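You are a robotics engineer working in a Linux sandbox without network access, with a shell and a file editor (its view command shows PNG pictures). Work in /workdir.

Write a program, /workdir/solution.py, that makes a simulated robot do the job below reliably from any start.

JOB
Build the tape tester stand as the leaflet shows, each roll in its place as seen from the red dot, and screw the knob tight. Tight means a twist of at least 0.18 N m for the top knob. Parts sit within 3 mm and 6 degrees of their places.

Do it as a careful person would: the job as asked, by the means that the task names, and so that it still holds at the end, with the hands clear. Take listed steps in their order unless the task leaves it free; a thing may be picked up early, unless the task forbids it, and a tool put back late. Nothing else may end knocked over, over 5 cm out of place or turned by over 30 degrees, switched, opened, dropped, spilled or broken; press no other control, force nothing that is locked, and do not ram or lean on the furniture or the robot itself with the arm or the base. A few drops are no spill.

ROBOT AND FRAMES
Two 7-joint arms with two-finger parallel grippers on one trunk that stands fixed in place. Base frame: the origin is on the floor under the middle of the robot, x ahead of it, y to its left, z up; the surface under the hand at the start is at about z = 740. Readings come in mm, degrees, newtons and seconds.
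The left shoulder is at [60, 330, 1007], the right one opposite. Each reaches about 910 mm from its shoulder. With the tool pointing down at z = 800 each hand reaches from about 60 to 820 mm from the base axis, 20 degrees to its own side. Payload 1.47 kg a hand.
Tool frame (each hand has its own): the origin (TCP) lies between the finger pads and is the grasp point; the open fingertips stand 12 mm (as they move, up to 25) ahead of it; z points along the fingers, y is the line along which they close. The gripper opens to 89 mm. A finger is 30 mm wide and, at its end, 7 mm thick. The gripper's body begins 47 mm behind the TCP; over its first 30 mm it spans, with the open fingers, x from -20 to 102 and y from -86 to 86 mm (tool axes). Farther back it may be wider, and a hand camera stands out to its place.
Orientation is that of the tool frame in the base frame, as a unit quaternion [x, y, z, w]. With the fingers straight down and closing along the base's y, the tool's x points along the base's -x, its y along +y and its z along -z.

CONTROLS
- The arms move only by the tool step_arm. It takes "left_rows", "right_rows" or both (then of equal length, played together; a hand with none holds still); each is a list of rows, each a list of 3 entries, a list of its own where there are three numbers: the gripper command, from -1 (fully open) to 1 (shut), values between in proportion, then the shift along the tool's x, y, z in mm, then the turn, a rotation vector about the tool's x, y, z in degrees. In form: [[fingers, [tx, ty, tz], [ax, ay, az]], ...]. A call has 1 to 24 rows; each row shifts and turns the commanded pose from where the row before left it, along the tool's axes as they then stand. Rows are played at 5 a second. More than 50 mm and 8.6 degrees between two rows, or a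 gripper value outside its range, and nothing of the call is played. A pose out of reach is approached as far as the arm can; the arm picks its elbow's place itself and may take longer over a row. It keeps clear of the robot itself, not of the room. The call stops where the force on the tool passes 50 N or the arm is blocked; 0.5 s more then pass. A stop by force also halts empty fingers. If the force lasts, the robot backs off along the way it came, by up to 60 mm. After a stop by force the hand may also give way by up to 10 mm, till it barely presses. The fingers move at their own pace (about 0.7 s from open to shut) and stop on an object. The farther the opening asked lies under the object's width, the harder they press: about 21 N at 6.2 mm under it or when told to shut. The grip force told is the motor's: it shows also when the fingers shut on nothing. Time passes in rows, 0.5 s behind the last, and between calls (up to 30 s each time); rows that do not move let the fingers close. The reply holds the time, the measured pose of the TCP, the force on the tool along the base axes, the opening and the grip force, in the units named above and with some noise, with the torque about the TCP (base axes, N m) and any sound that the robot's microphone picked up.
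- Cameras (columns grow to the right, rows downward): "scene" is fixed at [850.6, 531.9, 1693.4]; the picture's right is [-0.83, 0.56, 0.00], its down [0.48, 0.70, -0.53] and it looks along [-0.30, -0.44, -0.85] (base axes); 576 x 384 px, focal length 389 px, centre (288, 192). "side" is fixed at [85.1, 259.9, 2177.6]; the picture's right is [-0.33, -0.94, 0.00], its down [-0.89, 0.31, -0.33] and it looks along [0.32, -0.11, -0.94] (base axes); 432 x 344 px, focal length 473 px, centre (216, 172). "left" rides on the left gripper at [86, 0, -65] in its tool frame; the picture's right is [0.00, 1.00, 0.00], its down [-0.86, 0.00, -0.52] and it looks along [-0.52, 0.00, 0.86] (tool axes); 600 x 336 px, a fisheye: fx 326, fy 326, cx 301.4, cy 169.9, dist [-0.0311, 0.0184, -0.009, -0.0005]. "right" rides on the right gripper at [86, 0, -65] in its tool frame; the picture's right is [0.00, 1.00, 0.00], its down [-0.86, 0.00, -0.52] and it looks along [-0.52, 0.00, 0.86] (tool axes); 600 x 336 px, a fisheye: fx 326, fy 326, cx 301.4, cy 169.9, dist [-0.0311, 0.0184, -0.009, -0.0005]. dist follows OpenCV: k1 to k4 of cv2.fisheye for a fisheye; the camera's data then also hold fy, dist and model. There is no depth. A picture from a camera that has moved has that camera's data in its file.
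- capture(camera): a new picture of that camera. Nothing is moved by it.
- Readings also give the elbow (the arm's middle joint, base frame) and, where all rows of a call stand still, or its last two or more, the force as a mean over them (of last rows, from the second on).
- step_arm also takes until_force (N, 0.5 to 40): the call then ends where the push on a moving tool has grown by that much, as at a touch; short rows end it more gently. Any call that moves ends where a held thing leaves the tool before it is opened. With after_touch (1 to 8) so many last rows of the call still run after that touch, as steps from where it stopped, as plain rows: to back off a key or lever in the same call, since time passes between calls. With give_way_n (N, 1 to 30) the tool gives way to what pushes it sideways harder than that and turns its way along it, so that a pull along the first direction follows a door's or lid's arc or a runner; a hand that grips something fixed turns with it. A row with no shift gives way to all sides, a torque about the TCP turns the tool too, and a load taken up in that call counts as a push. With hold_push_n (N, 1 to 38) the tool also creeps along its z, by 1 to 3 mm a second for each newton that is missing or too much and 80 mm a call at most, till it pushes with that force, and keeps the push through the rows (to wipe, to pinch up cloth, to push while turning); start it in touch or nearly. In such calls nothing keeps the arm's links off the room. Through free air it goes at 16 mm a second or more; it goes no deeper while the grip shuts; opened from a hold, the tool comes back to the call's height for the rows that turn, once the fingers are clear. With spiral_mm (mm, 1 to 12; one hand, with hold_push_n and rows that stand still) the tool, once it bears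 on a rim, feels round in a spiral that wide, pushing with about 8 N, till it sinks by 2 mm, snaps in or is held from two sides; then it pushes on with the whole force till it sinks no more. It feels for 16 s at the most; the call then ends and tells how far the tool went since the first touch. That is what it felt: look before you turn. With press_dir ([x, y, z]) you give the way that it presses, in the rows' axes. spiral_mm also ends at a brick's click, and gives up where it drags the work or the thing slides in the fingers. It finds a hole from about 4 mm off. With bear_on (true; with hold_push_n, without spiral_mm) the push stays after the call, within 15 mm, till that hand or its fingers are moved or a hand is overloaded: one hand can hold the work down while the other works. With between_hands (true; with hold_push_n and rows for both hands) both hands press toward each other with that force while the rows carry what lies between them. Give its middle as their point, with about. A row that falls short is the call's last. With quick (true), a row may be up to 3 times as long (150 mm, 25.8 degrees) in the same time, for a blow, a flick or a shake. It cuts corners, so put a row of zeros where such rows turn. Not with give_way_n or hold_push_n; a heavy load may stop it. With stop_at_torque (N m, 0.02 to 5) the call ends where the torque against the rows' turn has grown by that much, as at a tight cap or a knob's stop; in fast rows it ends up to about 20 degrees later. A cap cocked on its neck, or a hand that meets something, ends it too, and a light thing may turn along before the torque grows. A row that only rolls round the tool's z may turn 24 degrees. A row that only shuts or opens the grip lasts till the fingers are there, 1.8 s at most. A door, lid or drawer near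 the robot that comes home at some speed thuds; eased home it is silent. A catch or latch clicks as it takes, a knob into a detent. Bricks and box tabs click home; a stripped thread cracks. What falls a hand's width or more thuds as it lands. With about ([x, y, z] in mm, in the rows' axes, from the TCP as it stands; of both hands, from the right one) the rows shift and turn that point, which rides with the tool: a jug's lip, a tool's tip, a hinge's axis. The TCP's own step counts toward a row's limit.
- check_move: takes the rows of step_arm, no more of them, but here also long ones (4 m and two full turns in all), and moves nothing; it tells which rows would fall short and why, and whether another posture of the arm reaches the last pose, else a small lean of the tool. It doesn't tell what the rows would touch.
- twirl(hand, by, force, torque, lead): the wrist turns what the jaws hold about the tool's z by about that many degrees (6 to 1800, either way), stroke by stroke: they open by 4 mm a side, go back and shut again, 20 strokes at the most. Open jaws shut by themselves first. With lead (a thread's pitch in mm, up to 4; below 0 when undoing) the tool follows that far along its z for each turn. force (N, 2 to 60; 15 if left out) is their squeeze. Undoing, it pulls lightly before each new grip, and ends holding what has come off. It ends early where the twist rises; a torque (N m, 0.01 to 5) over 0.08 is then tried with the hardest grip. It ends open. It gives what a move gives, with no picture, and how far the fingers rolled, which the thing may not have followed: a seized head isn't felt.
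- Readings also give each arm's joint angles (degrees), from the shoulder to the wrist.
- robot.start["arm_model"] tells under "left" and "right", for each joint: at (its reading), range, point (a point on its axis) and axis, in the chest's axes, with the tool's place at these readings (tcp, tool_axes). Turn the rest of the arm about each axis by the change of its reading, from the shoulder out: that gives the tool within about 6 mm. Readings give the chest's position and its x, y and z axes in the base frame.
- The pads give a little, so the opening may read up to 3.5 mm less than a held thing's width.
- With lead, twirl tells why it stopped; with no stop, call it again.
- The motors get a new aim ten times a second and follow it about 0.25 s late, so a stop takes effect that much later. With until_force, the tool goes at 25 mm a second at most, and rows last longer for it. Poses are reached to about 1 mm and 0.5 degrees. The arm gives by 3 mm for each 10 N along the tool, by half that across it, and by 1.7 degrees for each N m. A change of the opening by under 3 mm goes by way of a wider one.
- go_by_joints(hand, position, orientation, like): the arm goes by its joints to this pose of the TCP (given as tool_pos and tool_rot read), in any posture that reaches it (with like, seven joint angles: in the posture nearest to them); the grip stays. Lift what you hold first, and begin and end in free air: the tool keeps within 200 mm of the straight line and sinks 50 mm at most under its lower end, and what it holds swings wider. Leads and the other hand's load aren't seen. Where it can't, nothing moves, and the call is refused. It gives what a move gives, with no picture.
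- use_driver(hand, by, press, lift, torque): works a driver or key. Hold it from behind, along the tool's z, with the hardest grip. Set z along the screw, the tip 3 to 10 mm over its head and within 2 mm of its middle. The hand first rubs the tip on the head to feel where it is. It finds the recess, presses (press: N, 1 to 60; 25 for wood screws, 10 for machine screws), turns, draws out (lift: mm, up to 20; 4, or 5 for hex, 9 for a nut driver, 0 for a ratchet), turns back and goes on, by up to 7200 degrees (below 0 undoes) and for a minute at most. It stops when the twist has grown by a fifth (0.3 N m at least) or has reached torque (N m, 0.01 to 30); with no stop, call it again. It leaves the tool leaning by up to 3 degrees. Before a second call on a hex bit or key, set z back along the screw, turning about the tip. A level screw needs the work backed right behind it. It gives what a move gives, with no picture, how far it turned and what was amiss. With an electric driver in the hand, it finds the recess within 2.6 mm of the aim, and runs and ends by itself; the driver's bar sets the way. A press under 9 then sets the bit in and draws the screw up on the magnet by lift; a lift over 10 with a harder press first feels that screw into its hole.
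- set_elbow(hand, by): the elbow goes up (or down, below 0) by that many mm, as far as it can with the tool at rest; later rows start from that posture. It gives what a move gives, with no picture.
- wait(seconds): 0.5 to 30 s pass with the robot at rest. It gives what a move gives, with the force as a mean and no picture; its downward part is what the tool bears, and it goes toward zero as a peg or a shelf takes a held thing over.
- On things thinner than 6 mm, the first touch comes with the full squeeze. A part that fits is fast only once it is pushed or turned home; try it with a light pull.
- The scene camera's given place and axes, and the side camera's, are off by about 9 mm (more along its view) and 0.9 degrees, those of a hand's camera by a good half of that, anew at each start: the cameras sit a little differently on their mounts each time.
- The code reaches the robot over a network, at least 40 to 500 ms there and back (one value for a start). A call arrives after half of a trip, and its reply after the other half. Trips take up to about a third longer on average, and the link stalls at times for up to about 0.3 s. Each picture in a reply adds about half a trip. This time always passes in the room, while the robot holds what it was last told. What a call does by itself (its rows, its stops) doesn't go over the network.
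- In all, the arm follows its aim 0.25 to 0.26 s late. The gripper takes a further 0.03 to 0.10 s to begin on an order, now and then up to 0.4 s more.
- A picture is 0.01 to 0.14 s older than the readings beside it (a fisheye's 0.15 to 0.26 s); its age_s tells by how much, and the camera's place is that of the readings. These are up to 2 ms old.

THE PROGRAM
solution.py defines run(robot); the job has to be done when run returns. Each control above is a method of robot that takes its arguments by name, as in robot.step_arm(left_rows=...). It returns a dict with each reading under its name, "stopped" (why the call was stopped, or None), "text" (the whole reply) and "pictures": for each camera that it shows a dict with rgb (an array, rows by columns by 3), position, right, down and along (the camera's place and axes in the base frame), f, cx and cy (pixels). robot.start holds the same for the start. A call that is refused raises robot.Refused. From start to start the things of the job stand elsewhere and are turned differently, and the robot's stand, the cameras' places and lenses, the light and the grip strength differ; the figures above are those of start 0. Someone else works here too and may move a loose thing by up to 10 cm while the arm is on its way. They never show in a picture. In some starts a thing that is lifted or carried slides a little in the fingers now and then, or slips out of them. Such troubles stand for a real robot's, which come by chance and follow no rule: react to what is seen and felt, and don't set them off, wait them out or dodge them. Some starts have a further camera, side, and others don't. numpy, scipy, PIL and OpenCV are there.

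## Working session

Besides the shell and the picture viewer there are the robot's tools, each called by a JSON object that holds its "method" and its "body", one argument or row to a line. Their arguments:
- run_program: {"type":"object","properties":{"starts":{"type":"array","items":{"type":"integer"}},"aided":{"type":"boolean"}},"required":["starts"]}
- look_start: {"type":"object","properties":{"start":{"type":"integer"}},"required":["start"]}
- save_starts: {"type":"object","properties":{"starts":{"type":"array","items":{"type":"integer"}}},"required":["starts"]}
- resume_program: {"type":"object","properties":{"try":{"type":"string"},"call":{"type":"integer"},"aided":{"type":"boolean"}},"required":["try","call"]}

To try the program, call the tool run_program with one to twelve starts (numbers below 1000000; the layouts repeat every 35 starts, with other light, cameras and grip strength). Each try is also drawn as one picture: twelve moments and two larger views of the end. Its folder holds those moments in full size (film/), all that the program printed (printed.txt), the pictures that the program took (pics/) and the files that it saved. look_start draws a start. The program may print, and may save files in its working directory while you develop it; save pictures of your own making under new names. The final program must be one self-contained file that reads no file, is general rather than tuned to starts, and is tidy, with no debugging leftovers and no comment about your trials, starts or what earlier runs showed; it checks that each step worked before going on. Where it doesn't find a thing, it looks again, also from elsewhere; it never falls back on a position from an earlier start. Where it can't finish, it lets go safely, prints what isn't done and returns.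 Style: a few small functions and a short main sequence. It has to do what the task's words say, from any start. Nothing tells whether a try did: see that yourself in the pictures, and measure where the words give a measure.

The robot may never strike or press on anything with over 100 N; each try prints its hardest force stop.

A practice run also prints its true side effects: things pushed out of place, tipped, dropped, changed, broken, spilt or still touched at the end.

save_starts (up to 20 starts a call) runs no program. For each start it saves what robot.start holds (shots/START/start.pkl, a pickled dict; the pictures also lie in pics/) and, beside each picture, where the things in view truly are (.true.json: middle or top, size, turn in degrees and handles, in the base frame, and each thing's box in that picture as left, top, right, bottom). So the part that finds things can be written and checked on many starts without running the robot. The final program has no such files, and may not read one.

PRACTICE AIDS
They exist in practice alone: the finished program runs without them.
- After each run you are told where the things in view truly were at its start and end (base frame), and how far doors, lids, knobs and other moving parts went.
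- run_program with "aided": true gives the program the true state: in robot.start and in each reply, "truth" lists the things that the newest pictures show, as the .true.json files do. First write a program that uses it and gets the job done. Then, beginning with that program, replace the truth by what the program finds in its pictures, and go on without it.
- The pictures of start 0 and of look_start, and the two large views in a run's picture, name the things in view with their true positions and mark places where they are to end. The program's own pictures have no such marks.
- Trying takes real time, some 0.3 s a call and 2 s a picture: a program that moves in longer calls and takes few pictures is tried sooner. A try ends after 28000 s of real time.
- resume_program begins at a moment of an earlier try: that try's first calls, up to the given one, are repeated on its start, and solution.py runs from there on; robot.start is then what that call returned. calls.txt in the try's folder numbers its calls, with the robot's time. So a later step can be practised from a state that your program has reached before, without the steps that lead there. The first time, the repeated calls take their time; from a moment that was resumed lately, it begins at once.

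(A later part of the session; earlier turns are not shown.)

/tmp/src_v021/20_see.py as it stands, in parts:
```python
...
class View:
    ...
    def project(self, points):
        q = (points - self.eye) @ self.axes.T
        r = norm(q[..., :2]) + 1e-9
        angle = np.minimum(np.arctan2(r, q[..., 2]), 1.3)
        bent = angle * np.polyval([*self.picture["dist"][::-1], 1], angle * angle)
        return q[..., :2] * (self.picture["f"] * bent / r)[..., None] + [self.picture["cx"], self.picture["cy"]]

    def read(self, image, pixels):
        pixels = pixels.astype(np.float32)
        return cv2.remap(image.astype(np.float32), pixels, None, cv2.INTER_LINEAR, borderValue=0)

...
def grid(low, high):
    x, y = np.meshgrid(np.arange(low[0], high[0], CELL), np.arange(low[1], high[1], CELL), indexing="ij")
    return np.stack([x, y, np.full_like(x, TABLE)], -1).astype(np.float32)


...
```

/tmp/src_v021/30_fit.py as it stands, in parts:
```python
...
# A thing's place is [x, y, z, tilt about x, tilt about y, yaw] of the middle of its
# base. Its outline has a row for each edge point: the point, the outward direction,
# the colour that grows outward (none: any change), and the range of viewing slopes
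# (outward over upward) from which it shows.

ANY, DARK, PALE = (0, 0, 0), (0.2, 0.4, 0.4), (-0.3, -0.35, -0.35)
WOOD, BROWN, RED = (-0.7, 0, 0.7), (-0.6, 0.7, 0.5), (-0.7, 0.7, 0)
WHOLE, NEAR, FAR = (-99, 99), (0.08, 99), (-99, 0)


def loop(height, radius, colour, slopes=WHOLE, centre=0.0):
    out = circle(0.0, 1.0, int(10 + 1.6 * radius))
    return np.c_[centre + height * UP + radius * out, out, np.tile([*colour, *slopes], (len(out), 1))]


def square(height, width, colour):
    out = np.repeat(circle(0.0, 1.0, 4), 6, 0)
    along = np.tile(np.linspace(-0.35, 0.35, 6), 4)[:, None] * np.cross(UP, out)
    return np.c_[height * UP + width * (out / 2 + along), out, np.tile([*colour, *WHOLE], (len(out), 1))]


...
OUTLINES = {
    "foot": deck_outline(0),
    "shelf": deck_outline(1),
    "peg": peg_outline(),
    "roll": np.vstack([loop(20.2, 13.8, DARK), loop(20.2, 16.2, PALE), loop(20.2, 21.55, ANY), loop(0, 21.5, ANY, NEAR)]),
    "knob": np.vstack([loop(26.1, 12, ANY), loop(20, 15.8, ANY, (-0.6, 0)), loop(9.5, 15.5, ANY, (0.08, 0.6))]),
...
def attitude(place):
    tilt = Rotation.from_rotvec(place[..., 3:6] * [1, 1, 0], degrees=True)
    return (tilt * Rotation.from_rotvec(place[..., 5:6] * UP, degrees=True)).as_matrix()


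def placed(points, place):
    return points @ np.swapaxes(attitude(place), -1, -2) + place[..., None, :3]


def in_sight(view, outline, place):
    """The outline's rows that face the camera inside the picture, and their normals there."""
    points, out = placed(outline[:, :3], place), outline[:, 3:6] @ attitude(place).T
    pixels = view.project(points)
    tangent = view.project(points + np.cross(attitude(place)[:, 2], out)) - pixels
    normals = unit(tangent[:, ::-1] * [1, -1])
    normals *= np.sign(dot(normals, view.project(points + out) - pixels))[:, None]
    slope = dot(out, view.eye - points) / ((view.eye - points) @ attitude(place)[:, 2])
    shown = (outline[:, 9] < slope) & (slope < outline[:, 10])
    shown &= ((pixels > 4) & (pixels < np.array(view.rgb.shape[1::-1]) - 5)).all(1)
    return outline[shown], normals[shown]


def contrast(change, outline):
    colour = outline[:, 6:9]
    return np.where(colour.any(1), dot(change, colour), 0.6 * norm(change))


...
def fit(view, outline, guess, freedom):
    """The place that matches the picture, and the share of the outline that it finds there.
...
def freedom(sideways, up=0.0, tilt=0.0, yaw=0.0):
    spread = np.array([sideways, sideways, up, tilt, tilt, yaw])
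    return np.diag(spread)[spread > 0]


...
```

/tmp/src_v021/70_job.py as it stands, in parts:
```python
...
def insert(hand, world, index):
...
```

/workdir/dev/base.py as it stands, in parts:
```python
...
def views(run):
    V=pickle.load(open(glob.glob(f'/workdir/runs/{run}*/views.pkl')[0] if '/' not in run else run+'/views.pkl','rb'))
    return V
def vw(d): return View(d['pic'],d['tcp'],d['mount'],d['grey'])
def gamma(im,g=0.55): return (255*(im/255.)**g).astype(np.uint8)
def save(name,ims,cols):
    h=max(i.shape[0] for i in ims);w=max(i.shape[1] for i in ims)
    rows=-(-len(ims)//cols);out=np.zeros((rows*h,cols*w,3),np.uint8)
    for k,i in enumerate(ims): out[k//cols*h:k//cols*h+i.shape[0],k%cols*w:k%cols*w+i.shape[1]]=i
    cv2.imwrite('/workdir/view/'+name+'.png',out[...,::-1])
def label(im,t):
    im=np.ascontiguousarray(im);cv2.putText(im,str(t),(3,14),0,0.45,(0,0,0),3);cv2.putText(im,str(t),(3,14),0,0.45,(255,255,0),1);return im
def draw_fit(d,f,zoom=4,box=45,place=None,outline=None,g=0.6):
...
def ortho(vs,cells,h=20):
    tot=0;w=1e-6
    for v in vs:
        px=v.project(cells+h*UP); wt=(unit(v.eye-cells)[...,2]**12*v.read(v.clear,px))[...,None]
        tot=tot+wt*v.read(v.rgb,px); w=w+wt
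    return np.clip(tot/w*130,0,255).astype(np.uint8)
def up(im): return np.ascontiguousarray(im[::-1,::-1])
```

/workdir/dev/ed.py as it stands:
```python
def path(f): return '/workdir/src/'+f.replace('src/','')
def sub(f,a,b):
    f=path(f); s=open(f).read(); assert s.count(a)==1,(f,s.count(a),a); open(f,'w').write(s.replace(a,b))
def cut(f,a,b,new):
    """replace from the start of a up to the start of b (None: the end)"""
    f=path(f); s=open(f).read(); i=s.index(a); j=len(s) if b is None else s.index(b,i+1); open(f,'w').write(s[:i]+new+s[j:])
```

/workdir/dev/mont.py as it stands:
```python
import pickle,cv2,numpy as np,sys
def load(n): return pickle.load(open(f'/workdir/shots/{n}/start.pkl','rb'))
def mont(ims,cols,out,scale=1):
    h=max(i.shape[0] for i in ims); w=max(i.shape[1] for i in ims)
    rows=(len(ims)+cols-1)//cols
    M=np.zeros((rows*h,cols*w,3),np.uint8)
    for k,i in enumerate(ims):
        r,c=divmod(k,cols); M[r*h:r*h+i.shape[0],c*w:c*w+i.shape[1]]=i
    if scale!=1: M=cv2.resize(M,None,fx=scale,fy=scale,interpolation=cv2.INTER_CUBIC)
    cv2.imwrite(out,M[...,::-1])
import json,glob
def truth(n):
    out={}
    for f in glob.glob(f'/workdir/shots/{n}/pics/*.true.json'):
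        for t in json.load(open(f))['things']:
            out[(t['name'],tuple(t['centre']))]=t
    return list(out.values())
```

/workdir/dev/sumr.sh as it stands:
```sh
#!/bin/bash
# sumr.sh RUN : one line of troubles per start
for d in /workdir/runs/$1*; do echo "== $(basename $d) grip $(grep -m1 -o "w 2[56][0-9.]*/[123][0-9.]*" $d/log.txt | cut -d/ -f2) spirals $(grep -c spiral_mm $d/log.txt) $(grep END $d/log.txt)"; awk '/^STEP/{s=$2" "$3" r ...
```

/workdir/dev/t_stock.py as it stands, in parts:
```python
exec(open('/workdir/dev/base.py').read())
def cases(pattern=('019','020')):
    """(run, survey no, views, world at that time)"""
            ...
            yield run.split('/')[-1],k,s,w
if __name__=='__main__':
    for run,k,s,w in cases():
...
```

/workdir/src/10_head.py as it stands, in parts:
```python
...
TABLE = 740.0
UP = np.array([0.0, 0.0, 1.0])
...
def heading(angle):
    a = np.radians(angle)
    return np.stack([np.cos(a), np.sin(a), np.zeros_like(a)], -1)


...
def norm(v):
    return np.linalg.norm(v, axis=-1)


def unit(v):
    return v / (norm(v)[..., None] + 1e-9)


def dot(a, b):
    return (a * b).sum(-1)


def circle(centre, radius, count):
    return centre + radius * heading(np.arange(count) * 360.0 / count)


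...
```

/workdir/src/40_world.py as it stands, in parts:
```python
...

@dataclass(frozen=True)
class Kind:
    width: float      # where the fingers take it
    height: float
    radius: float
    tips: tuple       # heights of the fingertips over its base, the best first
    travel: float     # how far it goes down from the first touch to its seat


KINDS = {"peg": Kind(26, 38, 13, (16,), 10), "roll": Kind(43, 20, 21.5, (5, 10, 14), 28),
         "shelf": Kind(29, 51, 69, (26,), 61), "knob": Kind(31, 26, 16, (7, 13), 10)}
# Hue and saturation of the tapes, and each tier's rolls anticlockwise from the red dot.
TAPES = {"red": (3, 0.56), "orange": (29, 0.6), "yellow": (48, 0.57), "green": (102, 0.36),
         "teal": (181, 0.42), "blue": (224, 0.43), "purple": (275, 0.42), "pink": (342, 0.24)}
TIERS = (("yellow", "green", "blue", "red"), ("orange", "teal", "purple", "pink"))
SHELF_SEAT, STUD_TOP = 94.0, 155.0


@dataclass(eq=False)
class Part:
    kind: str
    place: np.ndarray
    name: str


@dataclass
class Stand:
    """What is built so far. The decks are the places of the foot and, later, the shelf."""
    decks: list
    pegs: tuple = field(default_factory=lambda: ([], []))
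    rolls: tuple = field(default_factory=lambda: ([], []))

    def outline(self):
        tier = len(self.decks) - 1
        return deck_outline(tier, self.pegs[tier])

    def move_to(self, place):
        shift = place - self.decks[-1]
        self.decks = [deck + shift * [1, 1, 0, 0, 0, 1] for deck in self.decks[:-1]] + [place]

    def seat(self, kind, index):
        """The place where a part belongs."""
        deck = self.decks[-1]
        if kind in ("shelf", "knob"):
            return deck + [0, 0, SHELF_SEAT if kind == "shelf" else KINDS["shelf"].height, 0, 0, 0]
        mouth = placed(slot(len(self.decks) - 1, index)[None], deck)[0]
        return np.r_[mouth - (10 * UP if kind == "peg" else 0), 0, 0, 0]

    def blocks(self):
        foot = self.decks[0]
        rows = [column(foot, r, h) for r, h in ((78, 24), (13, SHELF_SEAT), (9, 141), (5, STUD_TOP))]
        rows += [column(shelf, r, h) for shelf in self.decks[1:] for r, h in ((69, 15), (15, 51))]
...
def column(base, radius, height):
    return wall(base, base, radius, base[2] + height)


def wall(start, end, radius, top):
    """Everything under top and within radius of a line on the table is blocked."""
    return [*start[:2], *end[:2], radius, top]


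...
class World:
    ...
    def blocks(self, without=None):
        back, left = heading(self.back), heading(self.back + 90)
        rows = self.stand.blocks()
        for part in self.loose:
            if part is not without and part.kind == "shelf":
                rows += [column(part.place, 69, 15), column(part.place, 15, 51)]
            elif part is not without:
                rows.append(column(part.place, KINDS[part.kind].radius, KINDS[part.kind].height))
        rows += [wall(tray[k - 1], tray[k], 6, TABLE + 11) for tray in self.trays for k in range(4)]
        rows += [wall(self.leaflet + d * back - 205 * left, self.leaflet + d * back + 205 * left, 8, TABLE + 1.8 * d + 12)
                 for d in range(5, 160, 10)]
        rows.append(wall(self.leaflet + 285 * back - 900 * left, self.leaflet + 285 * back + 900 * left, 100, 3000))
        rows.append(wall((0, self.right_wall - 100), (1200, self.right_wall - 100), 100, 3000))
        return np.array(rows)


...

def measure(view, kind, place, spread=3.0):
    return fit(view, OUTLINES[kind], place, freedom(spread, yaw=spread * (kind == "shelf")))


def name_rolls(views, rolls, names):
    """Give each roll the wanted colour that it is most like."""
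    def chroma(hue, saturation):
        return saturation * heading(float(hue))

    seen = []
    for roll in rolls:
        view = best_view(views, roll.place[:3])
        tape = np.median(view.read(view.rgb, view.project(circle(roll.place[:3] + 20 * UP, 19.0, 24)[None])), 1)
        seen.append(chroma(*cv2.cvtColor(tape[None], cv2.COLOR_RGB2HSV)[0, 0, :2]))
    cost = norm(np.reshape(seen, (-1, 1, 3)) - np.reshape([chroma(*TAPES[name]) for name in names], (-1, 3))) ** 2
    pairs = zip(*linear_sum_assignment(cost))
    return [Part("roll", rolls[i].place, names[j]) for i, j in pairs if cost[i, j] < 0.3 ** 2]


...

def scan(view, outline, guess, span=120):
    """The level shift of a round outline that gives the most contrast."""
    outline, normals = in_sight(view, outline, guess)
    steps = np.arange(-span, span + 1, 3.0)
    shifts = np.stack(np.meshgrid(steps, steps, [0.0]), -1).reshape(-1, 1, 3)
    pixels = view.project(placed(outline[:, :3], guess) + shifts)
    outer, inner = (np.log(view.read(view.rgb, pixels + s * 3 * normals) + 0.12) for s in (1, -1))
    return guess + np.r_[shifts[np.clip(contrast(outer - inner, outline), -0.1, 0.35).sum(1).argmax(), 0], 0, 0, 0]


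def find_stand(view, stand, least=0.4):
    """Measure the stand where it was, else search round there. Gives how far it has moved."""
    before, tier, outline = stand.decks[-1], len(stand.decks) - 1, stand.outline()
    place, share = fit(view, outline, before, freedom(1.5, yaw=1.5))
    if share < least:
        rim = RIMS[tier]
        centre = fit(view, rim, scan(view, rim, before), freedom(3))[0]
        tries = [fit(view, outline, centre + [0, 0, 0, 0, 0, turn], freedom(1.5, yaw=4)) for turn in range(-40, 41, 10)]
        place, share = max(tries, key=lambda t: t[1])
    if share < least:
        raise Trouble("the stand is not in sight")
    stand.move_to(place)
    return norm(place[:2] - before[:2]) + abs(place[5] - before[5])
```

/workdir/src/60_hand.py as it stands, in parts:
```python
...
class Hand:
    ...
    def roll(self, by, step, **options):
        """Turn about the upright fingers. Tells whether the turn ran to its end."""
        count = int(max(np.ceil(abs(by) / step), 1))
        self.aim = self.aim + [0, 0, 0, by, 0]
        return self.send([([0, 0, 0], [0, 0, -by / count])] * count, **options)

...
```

```bash
cd /workdir; ls runs | tail -40 | tr '\n' ' '; echo; ls runs/021_start19; dev/sumr.sh 021 | cut -c1-420
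```

```text
008_start2 008_start6 009_start1 010_start1 011_start1 012_start1 013_start1 014_start1 015_start1 016_start1 017_start1 018_start1 019_start2 019_start3 019_start4 019_start5 020_start10 020_start11 020_start12 020_start13 020_start14 020_start15 020_start16 020_start17 020_start6 020_start7 020_start8 020_start9 021_start18 021_start19 021_start20 021_start21 021_start22 021_start23 021_start24 021_start25 021_start26 021_start27 021_start28 021_start29 
calls.txt
film
film.png
log.txt
pics
printed.txt
solution.py
states.pkl
views.pkl
== 021_start18 grip 27.9 spirals 1 END real 1017 cpu 90
  450[peg 3 r0] no hand can get at the peg;  472[peg 3 r1] no hand can get at the peg;  494[peg 3 r2] no hand can get at the peg;  516[peg 3 r3] no hand can get at the peg;  538[peg 3 r4] no hand can get at the peg;  560[peg 3 r5] no hand can get at the peg;  582[peg 3 r6] no hand can get at the peg;  583[peg 3 r6] it did not work out;
== 021_start19 grip 27.3 spirals 1 END real 1310 cpu 126
  307[red 3 r0] SLID 3.07821868169661 Hold(kind='roll', offset=a;  368[peg 0 r0] the peg has left the fingers;  369[peg 0 r0] heard: thud'];  435[peg 1 r0] the peg has left the fingers;  456[peg 1 r1] MOVED stand 3.2374201559227824;  465[peg 1 r1] the peg is not where it was;  493[peg 1 r2] the peg is not where it was;  579[peg 3 r0] no peg is in sight;  600[peg 3 r1] MOVED stand 3.0318230348211346;  602[peg 3 r1] no
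== 021_start20 grip 26.2 spirals 0 END real 1060 cpu 100
  97[peg 0 r0] the peg has left the fingers;  98[peg 0 r0] heard: thud'];  180[peg 1 r0] the hand met something on its way;  231[peg 1 r1] the hand met something on its way;  284[peg 1 r2] the hand met something on its way;  333[peg 1 r3] the hand met something on its way;  384[peg 1 r4] the hand met something on its way;  436[peg 1 r5] the hand met something on its way;  485[peg 1 r6] the hand met something on its w
== 021_start21 grip 27.8 spirals 0 END real 858 cpu 113
  59[peg 0 r0] the peg is not where it was;  100[peg 0 r1] heard: thud'];  101[peg 0 r1] the peg has left the fingers;  226[peg 3 r0] the peg is not where it was;  255[peg 3 r1] the peg is not where it was;  284[peg 3 r2] the peg is not where it was;  313[peg 3 r3] the peg is not where it was;  342[peg 3 r4] the peg is not where it was;  371[peg 3 r5] the peg is not where it was;  400[peg 3 r6] the peg is not where i
== 021_start22 grip 27.6 spirals 1 END real 1161 cpu 102
  156[peg 2 r0] the peg is not where it was;  511[peg 3 r0] no hand can get at the peg;  532[peg 3 r1] no hand can get at the peg;  554[peg 3 r2] no hand can get at the peg;  576[peg 3 r3] no hand can get at the peg;  598[peg 3 r4] no hand can get at the peg;  620[peg 3 r5] no hand can get at the peg;  642[peg 3 r6] no hand can get at the peg;  643[peg 3 r6] it did not work out;
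== 021_start23 grip 27.6 spirals 1 END real 1338 cpu 61

== 021_start24 grip 22.0 spirals 1 END real 1412 cpu 65

== 021_start25 grip 27.8 spirals 2 END real 1531 cpu 76
  105[peg 1 r0] the peg is not where it was;  410[shelf 0 r0] SLID 6.4900515413651725 Hold(kind='shelf', offse;  425[shelf 0 r0] SLID 3.0757792144297684 Hold(kind='shelf', offse;
== 021_start26 grip 27.1 spirals 0 END real 1463 cpu 76
  230[green 1 r0] the green is not where it was;  270[green 1 r1] SLID 2.0922418310528386 Hold(kind='roll', offset;
== 021_start27 grip 27.8 spirals 0 END real 1473 cpu 63

== 021_start28 grip 28.2 spirals 3 END real 962 cpu 55
  359[shelf 0 r0] the arm fell short;  389[shelf 0 r1] the stand is not in sight;  420[shelf 0 r2] the stand is not in sight;  451[shelf 0 r3] the stand is not in sight;  482[shelf 0 r4] the stand is not in sight;  513[shelf 0 r5] the stand is not in sight;  544[shelf 0 r6] the stand is not in sight;  545[shelf 0 r6] it did not work out;
== 021_start29 grip 21.8 spirals 0 END real 1248 cpu 117
  73[peg 0 r0] the peg has left the fingers;  74[peg 0 r0] heard: thud'];  174[peg 2 r0] the peg has left the fingers;  175[peg 2 r0] heard: thud'];  203[peg 2 r1] the peg is not where it was;  524[peg 2 r0] no peg is in sight;  553[peg 2 r1] the peg is not where it was;  574[peg 2 r2] no peg is in sight;  604[peg 2 r3] the peg is not where it was;  633[peg 2 r4] the peg is not where it was;  654[peg 2 r5] no peg is 
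```

```bash
cd /workdir; cat > /tmp/b.py <<'E'
exec(open('/workdir/dev/t_stock.py').read().split("if __name__")[0])
want={('021_start19',1),('021_start19',2),('021_start20',1),('021_start21',2),('021_start29',1),('021_start29',2),('019_start3',1),('020_start12',1),('020_start14',1)}
cells=grid([180,-620],[900,620])
ims=[]
for run,k,s,w in cases(('019','020','021')):
    if k: print(run,k,s[0]['i'],s[0]['call'],end=' | ')
    if (run,k) in want:
        im=gamma(up(ortho([vw(d) for d in s],cells)),0.8)
        ims.append(label(cv2.resize(im,None,fx=0.8,fy=0.8,interpolation=cv2.INTER_AREA),f"{run} {k}"))
save('a',ims,3)
E
python /tmp/b.py
```

```text
019_start2 1 29 152 | 019_start3 1 27 140 | 019_start3 2 36 188 | 019_start3 3 45 236 | 019_start3 4 54 284 | 019_start3 5 63 331 | 019_start3 6 72 379 | 019_start4 1 18 88 | 019_start5 1 41 234 | 020_start10 1 74 412 | 020_start10 2 96 528 | 020_start12 1 103 556 | 020_start12 2 109 576 | 020_start12 3 116 604 | 020_start12 4 123 633 | 020_start12 5 129 653 | 020_start12 6 136 681 | 020_start13 1 6 22 | 020_start13 2 66 344 | 020_start13 3 84 434 | 020_start13 4 92 466 | 020_start13 5 108 542 | 020_start13 6 124 621 | 020_start13 7 130 641 | 020_start14 1 47 252 | 020_start14 2 69 360 | 020_start14 3 87 451 | 020_start14 4 93 471 | 020_start14 5 99 491 | 020_start14 6 105 511 | 020_start14 7 113 543 | 020_start14 8 119 563 | 020_start15 1 80 464 | 020_start16 1 22 118 | 020_start16 2 31 167 | 020_start17 1 94 512 | 020_start17 2 100 532 | 020_start6 1 9 38 | 020_start6 2 81 435 | 020_start6 3 87 455 | 020_start6 4 93 475 | 020_start6 5 99 495 | 020_start6 6 105 515 | 020_start6 7 111 535 | 020_start7 1 22 121 | 020_start7 2 29 150 | 020_start7 3 38 202 | 020_start7 4 47 251 | 020_start8 1 42 223 | 020_start9 1 6 22 | 021_start18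 1 72 392 | 021_start18 2 78 416 | 021_start18 3 84 440 | 021_start18 4 90 464 | 021_start18 5 96 488 | 021_start18 6 102 512 | 021_start19 1 59 324 | 021_start19 2 72 388 | 021_start19 3 79 418 | 021_start19 4 86 448 | 021_start19 5 102 527 | 021_start19 6 108 551 | 021_start19 7 115 581 | 021_start19 8 122 611 | 021_start19 9 128 635 | 021_start19 10 135 665 | 021_start20 1 19 97 | 021_start20 2 33 180 | 021_start20 3 42 233 | 021_start20 4 51 283 | 021_start20 5 60 332 | 021_start20 6 69 386 | 021_start20 7 78 435 | 021_start21 1 13 63 | 021_start21 2 22 105 | 021_start21 3 44 217 | 021_start21 4 51 248 | 021_start21 5 58 279 | 021_start21 6 65 310 | 021_start21 7 72 341 | 021_start21 8 79 372 | 021_start22 1 27 146 | 021_start22 2 83 450 | 021_start22 3 89 474 | 021_start22 4 95 498 | 021_start22 5 101 522 | 021_start22 6 107 546 | 021_start22 7 113 570 | 021_start25 1 20 102 | 021_start26 1 39 208 | 021_start28 1 56 316 | 021_start28 2 62 340 | 021_start28 3 68 364 | 021_start28 4 74 388 | 021_start28 5 80 412 | 021_start28 6 86 436 | 021_start29 1 15 76 | 021_start29 2 33 168 | 021_start29 3 40 199 | 021_start29 4 91 474 | 021_start29 5 98 505 | 021_start29 6 104 529 | 021_start29 7 111 560 | 021_start29 8 118 591 | 021_start29 9 124 615 | 
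```

View /workdir/view/a.png

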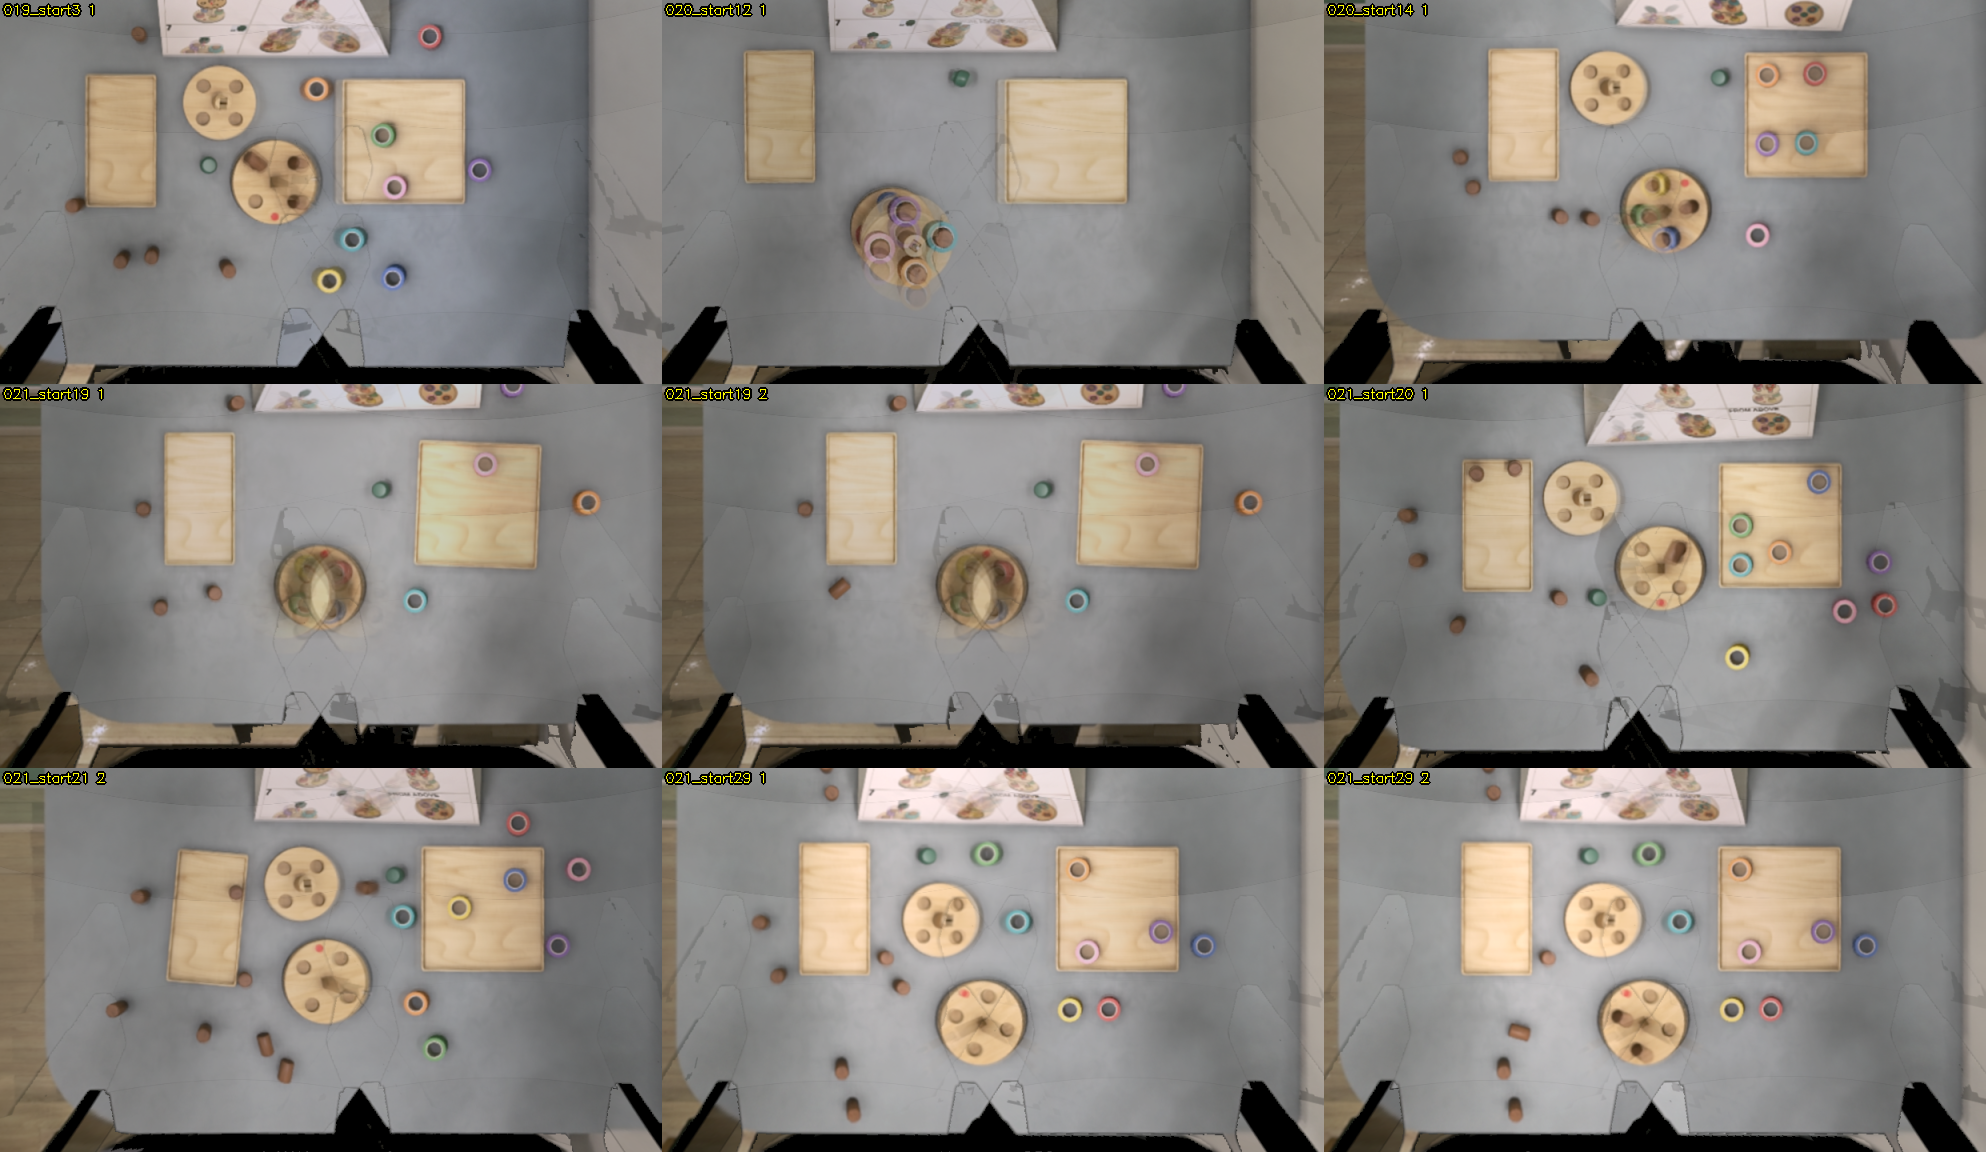

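```bash
cd /workdir; cp -r src /tmp/src_v021b; cat dev/ed.py; cat > /tmp/e.py <<'E'
import sys; sys.path.insert(0,'/workdir/dev')
from ed import *
f='src/30_fit.py'
sub(f,'''# base. Its outline has a row for each edge point: the point, the outward direction,
# the colour that grows outward (none: any change), and the range of viewing slopes
# (outward over upward) from which it shows.''','''# base. Its outline has a row for each edge point: the point, the outward direction,
# the colour that grows outward (none: any change), the range of viewing slopes
# (outward over upward) from which it shows, and the direction of the edge.''')
sub(f,'''WHOLE, NEAR, FAR = (-99, 99), (0.08, 99), (-99, 0)


def loop(height, radius, colour, slopes=WHOLE, centre=0.0):
    out = circle(0.0, 1.0, int(10 + 1.6 * radius))
    return np.c_[centre + height * UP + radius * out, out, np.tile([*colour, *slopes], (len(out), 1))]
''','''WHOLE, NEAR, FAR = (-np.inf, np.inf), (0.08, np.inf), (-np.inf, 0)


def edge(points, out, along, colour, slopes=WHOLE):
    return np.c_[points, out, np.tile([*colour, *slopes], (len(out), 1)), along]


def loop(height, radius, colour, slopes=WHOLE, centre=0.0):
    out = circle(0.0, 1.0, int(10 + 1.6 * radius))
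    return edge(centre + height * UP + radius * out, out, np.cross(UP, out), colour, slopes)
''')
sub(f,'''    return np.c_[height * UP + width * (out / 2 + along), out, np.tile([*colour, *WHOLE], (len(out), 1))]''','''    return edge(height * UP + width * (out / 2 + along), out, np.cross(UP, out), colour)''')
sub(f,'''view.project(points + np.cross(attitude(place)[:, 2], out)) - pixels''','''view.project(points + outline[:, 11:] @ attitude(place).T) - pixels''')
E
python /tmp/e.py; cat > /tmp/c.py <<'E'
exec(open('/workdir/dev/base.py').read())
# hover views that failed
ims=[]
for run in sorted(glob.glob('/workdir/runs/02[01]_*'))+glob.glob('/workdir/runs/019_start3'):
    for i,d in enumerate(views(run)):
        for f in d['fits']:
            if f['who']=='sight' and f['share']<0.5 and len(f['outline'])<100:
                v=vw(d); c=v.project(f['guess'][:3]+15*UP); c=np.clip(c,60,[540,276]).astype(int)
                im=gamma(cv2.resize(v.picture['rgb'][c[1]-60:c[1]+60,c[0]-60:c[0]+60],None,fx=2,fy=2,interpolation=cv2.INTER_CUBIC),0.7)
                ims.append(label(im,f"{run[14:].replace('start','')} v{i} q{f['share']:.2f} L{d['pose'][4]:.0f}"))
print(len(ims)); save('a',ims,8)
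E
python /tmp/c.py
```

```text
def path(f): return '/workdir/src/'+f.replace('src/','')
def sub(f,a,b):
    f=path(f); s=open(f).read(); assert s.count(a)==1,(f,s.count(a),a); open(f,'w').write(s.replace(a,b))
def cut(f,a,b,new):
    """replace from the start of a up to the start of b (None: the end)"""
    f=path(f); s=open(f).read(); i=s.index(a); j=len(s) if b is None else s.index(b,i+1); open(f,'w').write(s[:i]+new+s[j:])
34
```

View /workdir/view/a.png

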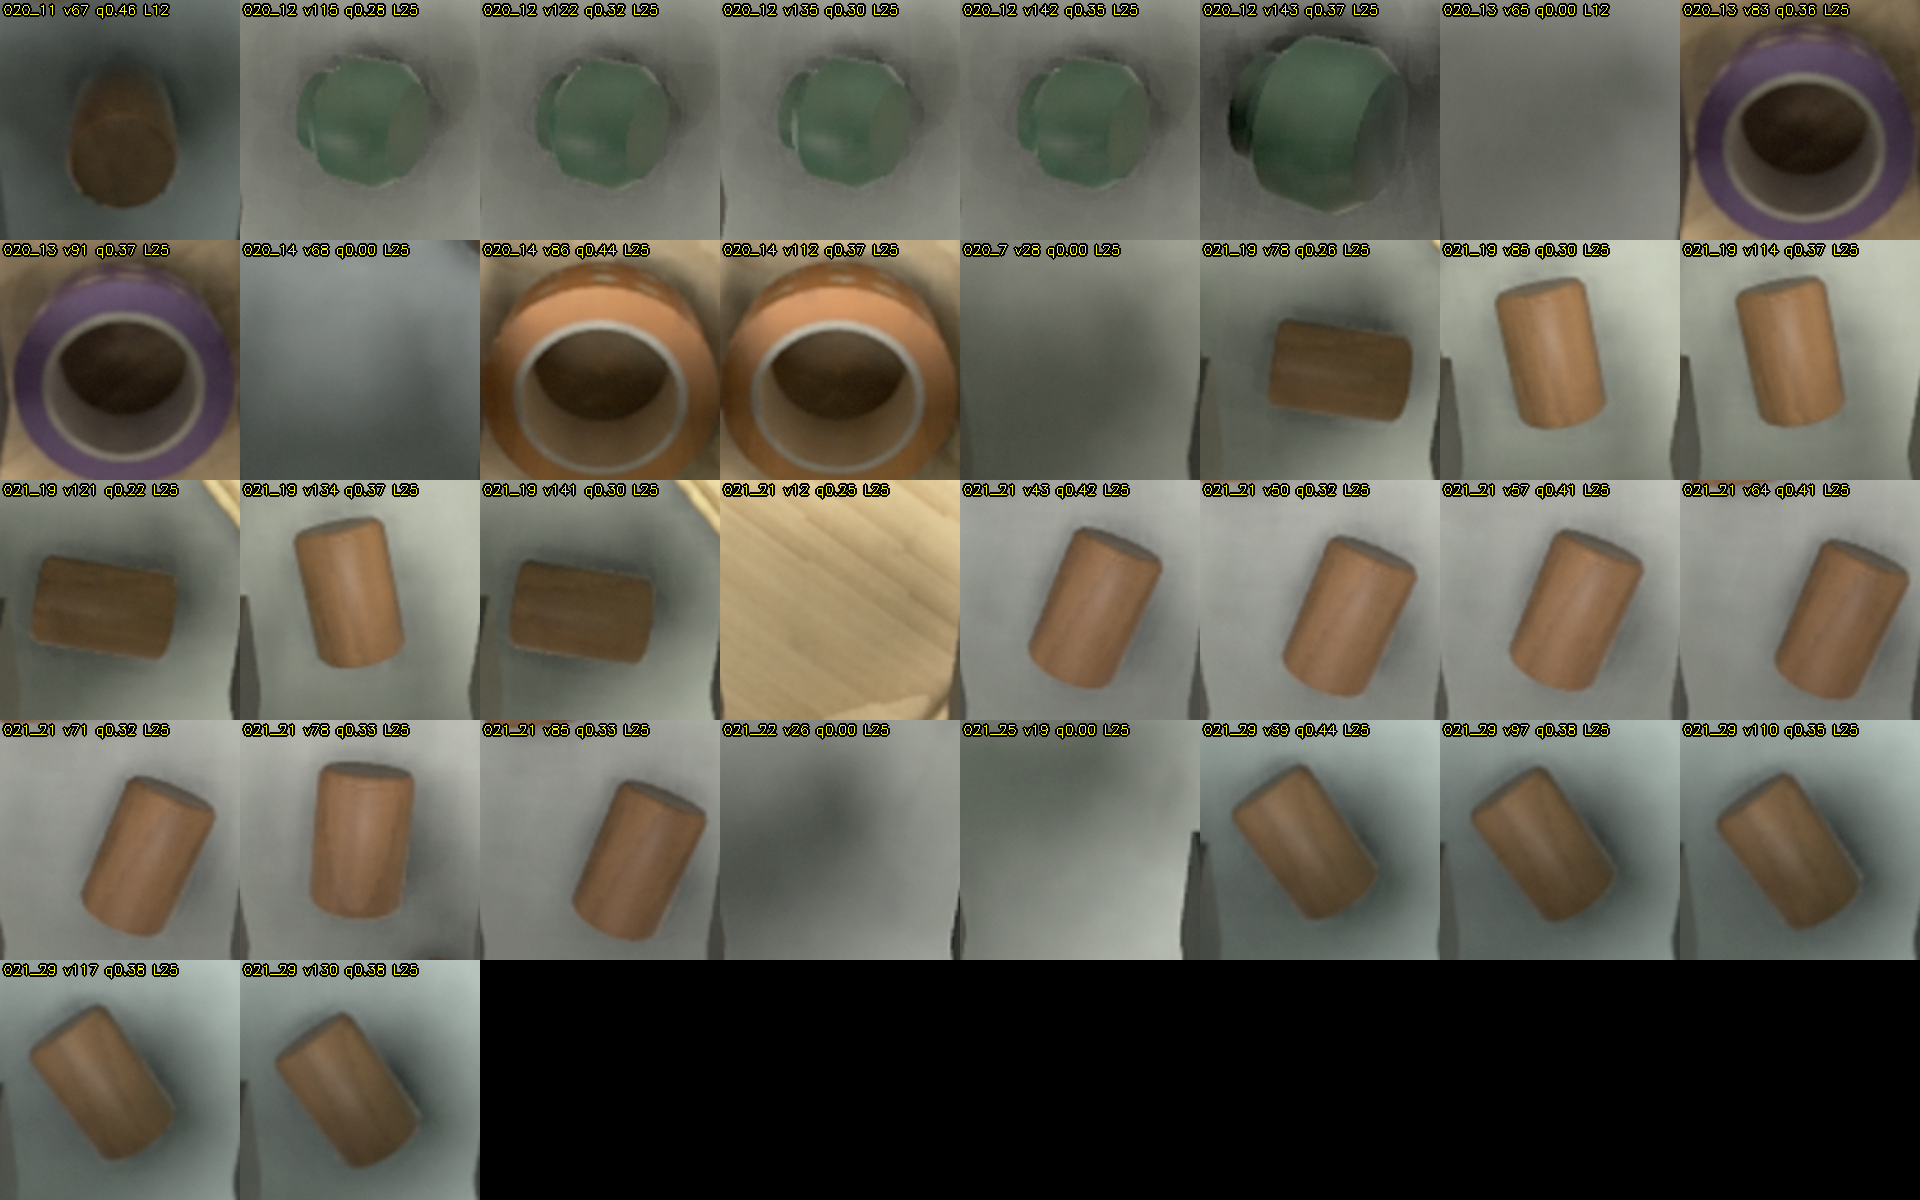

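```bash
cd /workdir; cat > /tmp/e.py <<'E'
import sys; sys.path.insert(0,'/workdir/dev')
from ed import *
f='src/40_world.py'
cut(f,'@dataclass(frozen=True)','# Hue and saturation','''@dataclass(frozen=True)
class Kind:
    width: float      # where the fingers take it
    profile: tuple    # radius and height along its side
    tips: tuple       # heights of the fingertips over its base, the best first
    travel: float     # how far it goes down from the first touch to its seat
    rests: tuple = ()  # tilts at which it may come to rest after a fall

    @property
    def height(self):
        return self.profile[-1][1]

    @property
    def radius(self):
        return max(self.profile)[0]

    def body(self):
        return np.vstack([circle(height * UP, radius, 48) for radius, height in self.profile])


KINDS = {"peg": Kind(26, ((11.5, 0), (12.9, 1.5), (12.9, 36.5), (11.5, 38)), (16,), 10, (18, 55, 90)),
         "knob": Kind(31, ((10, 0), (10.5, 3), (15.7, 9.5), (16, 20), (12, 26)), (7, 13), 10, (59, 90, 123, 180)),
         "roll": Kind(43, ((21.5, 0), (21.5, 20)), (5, 10, 14), 28),
         "shelf": Kind(29, ((69, 0), (69, 15), (15, 51)), (26,), 61)}
''')
sub(f,'''    place: np.ndarray
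    name: str

''','''    place: np.ndarray
    name: str

    def tilt(self):
        return norm(self.place[3:5])

    def along(self, share):
        """A point on its axis, from the base (0) to the top (1)."""
        return placed(share * KINDS[self.kind].height * UP[None], self.place)[0]

    def heights(self):
        z = placed(KINDS[self.kind].body(), self.place)[:, 2]
        return z.min(), z.max()

    def spot(self):
        """The point of the floor under its middle."""
        return np.r_[self.along(0.5)[:2], self.heights()[0]]

    def blocks(self):
        if self.kind == "shelf":
            return [column(self.place, 69, 15), column(self.place, 15, 51)]
        return [wall(self.along(0), self.along(1), KINDS[self.kind].radius, self.heights()[1])]


def resting(kind, spot, tilt, way):
    """The place of a part that lies over the spot, with its top tilted toward that way."""
    place = np.r_[0, 0, 0, tilt * heading(way + 90.0)[:2], way]
    return place + np.r_[spot - Part(kind, place, kind).spot(), 0, 0, 0]

''')
cut(f,'''        for part in self.loose:
            if part is not without and''','''        rows += [wall(tray''','''        rows += [row for part in self.loose if part is not without for row in part.blocks()]
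''')
cut(f,'def measure(','def name_rolls','''def contour(view, kind, place):
    """The outline of a tipped part in this view: its silhouette, and the rim of an end that faces the camera."""
    body, eye = KINDS[kind].body(), (view.eye - place[:3]) @ attitude(place)
    hull = cv2.convexHull(view.project(placed(body, place)).astype(np.float32), returnPoints=False)[:, 0]
    corners = body[np.r_[hull, hull[0]]]
    length = np.r_[0, np.cumsum(norm(np.diff(corners, axis=0)))]
    points = np.stack([np.interp(np.linspace(0, length[-1], 57)[1:], length, c) for c in corners.T], -1)
    along = unit(np.roll(points, 1, 0) - np.roll(points, -1, 0))
    out = unit(np.cross(along, eye - points))
    rows = [edge(points, out * np.sign(dot(out, points - body.mean(0)))[:, None], along, BROWN if kind == "peg" else ANY)]
    for end, facing in ((0, -1), (-1, 1)):
        radius, height = KINDS[kind].profile[end]
        rim = loop(height, radius, ANY)
        if facing * unit(eye - height * UP)[2] > 0.3:
            rows.append(rim[rim[:, 3:6] @ unit(eye * [1, 1, 0]) > 0.3])
    return np.vstack(rows)


def measure(view, part):
    """The part as the view shows it near where it is thought to be, and the share of its outline that is seen."""
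    spot, tilt, way = part.spot(), part.tilt(), part.place[5]
    free, outline = freedom(3, 3 * (spot[2] > TABLE + 10), yaw=3 * (part.kind == "shelf")), OUTLINES[part.kind]
    if tilt:
        turns = [resting(part.kind, spot, tilt + more, way + further) - part.place for more, further in ((3, 0), (0, 7))]
        free, outline = np.vstack([free, *turns]), contour(view, part.kind, part.place)
    place, share = fit(view, outline, part.place, free)
    return Part(part.kind, place, part.name), share


def scan(view, outline, guess, span):
    """The place, level with the guess, that gives the most contrast along the outline, and that contrast."""
    outline, normals = in_sight(view, outline, guess)
    if len(outline) < 12:
        return guess, 0.0
    steps = np.arange(-span, span + 1, 3.0)
    shifts = np.stack(np.meshgrid(steps, steps, [0.0]), -1).reshape(-1, 1, 3)
    pixels = view.project(placed(outline[:, :3], guess) + shifts)
    outer, inner = (np.log(view.read(view.rgb, pixels + s * 3 * normals) + 0.12) for s in (1, -1))
    score = np.clip(contrast(outer - inner, outline), -0.1, 0.35).mean(1)
    return guess + np.r_[shifts[score.argmax(), 0], 0, 0, 0], score.max()


def identify(view, part):
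    """Measure the part. If it does not look as thought, try all the ways in which it may be lying there."""
    kind, tries = part.kind, [measure(view, part)]
    if tries[0][1] < 0.65 and KINDS[kind].rests:
        places = [resting(kind, part.spot(), tilt, way) for tilt in KINDS[kind].rests for way in range(0, 360, 15)]
        likely = sorted((scan(view, contour(view, kind, place), place, 15) for place in places), key=lambda s: -s[1])[:6]
        likely.append(scan(view, OUTLINES[kind], np.r_[part.spot(), 0, 0, 0], 15))
        tries += [measure(view, Part(kind, place, part.name)) for place, _ in likely]
    return max(tries, key=lambda t: t[1] + 0.12 * (t[0].tilt() == 0))


''')
cut(f,'def scan(view, outline, guess, span=120)','def find_stand','')
sub(f,'scan(view, rim, before), freedom(3)','scan(view, rim, before, 120)[0], freedom(3)')
E
python /tmp/e.py; cat > /tmp/c.py <<'E'
exec(open('/workdir/dev/base.py').read())
ims=[];t=time.time()
def show(d,v,p,q,txt,box=60,zoom=2):
    o=contour(v,p.kind,p.place) if p.tilt() else OUTLINES[p.kind]
    return label(draw_fit(d,dict(place=p.place),zoom,box,outline=o,g=0.7),f"{txt} q{q:.2f} t{p.tilt():.0f} w{p.place[5]:.0f}")
if __name__=='__main__':
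  for run in sorted(glob.glob('/workdir/runs/02[01]_*')):
    for i,d in enumerate(views(run)):
        for f in d['fits']:
            kind={len(OUTLINES[k]):k for k in OUTLINES}.get(len(f['outline']))
            if f['who']=='sight' and f['share']<0.65 and kind in('peg','knob'):
                v=vw(d); p,q=identify(v,Part(kind,f['guess'],kind))
                ims.append(show(d,v,p,q,f"{run[15:].replace('start','')} v{i} {f['share']:.2f}"))
  print(len(ims),time.time()-t); save('a',ims,8)
E
python /tmp/c.py
```

```text
72 57.489418745040894
```

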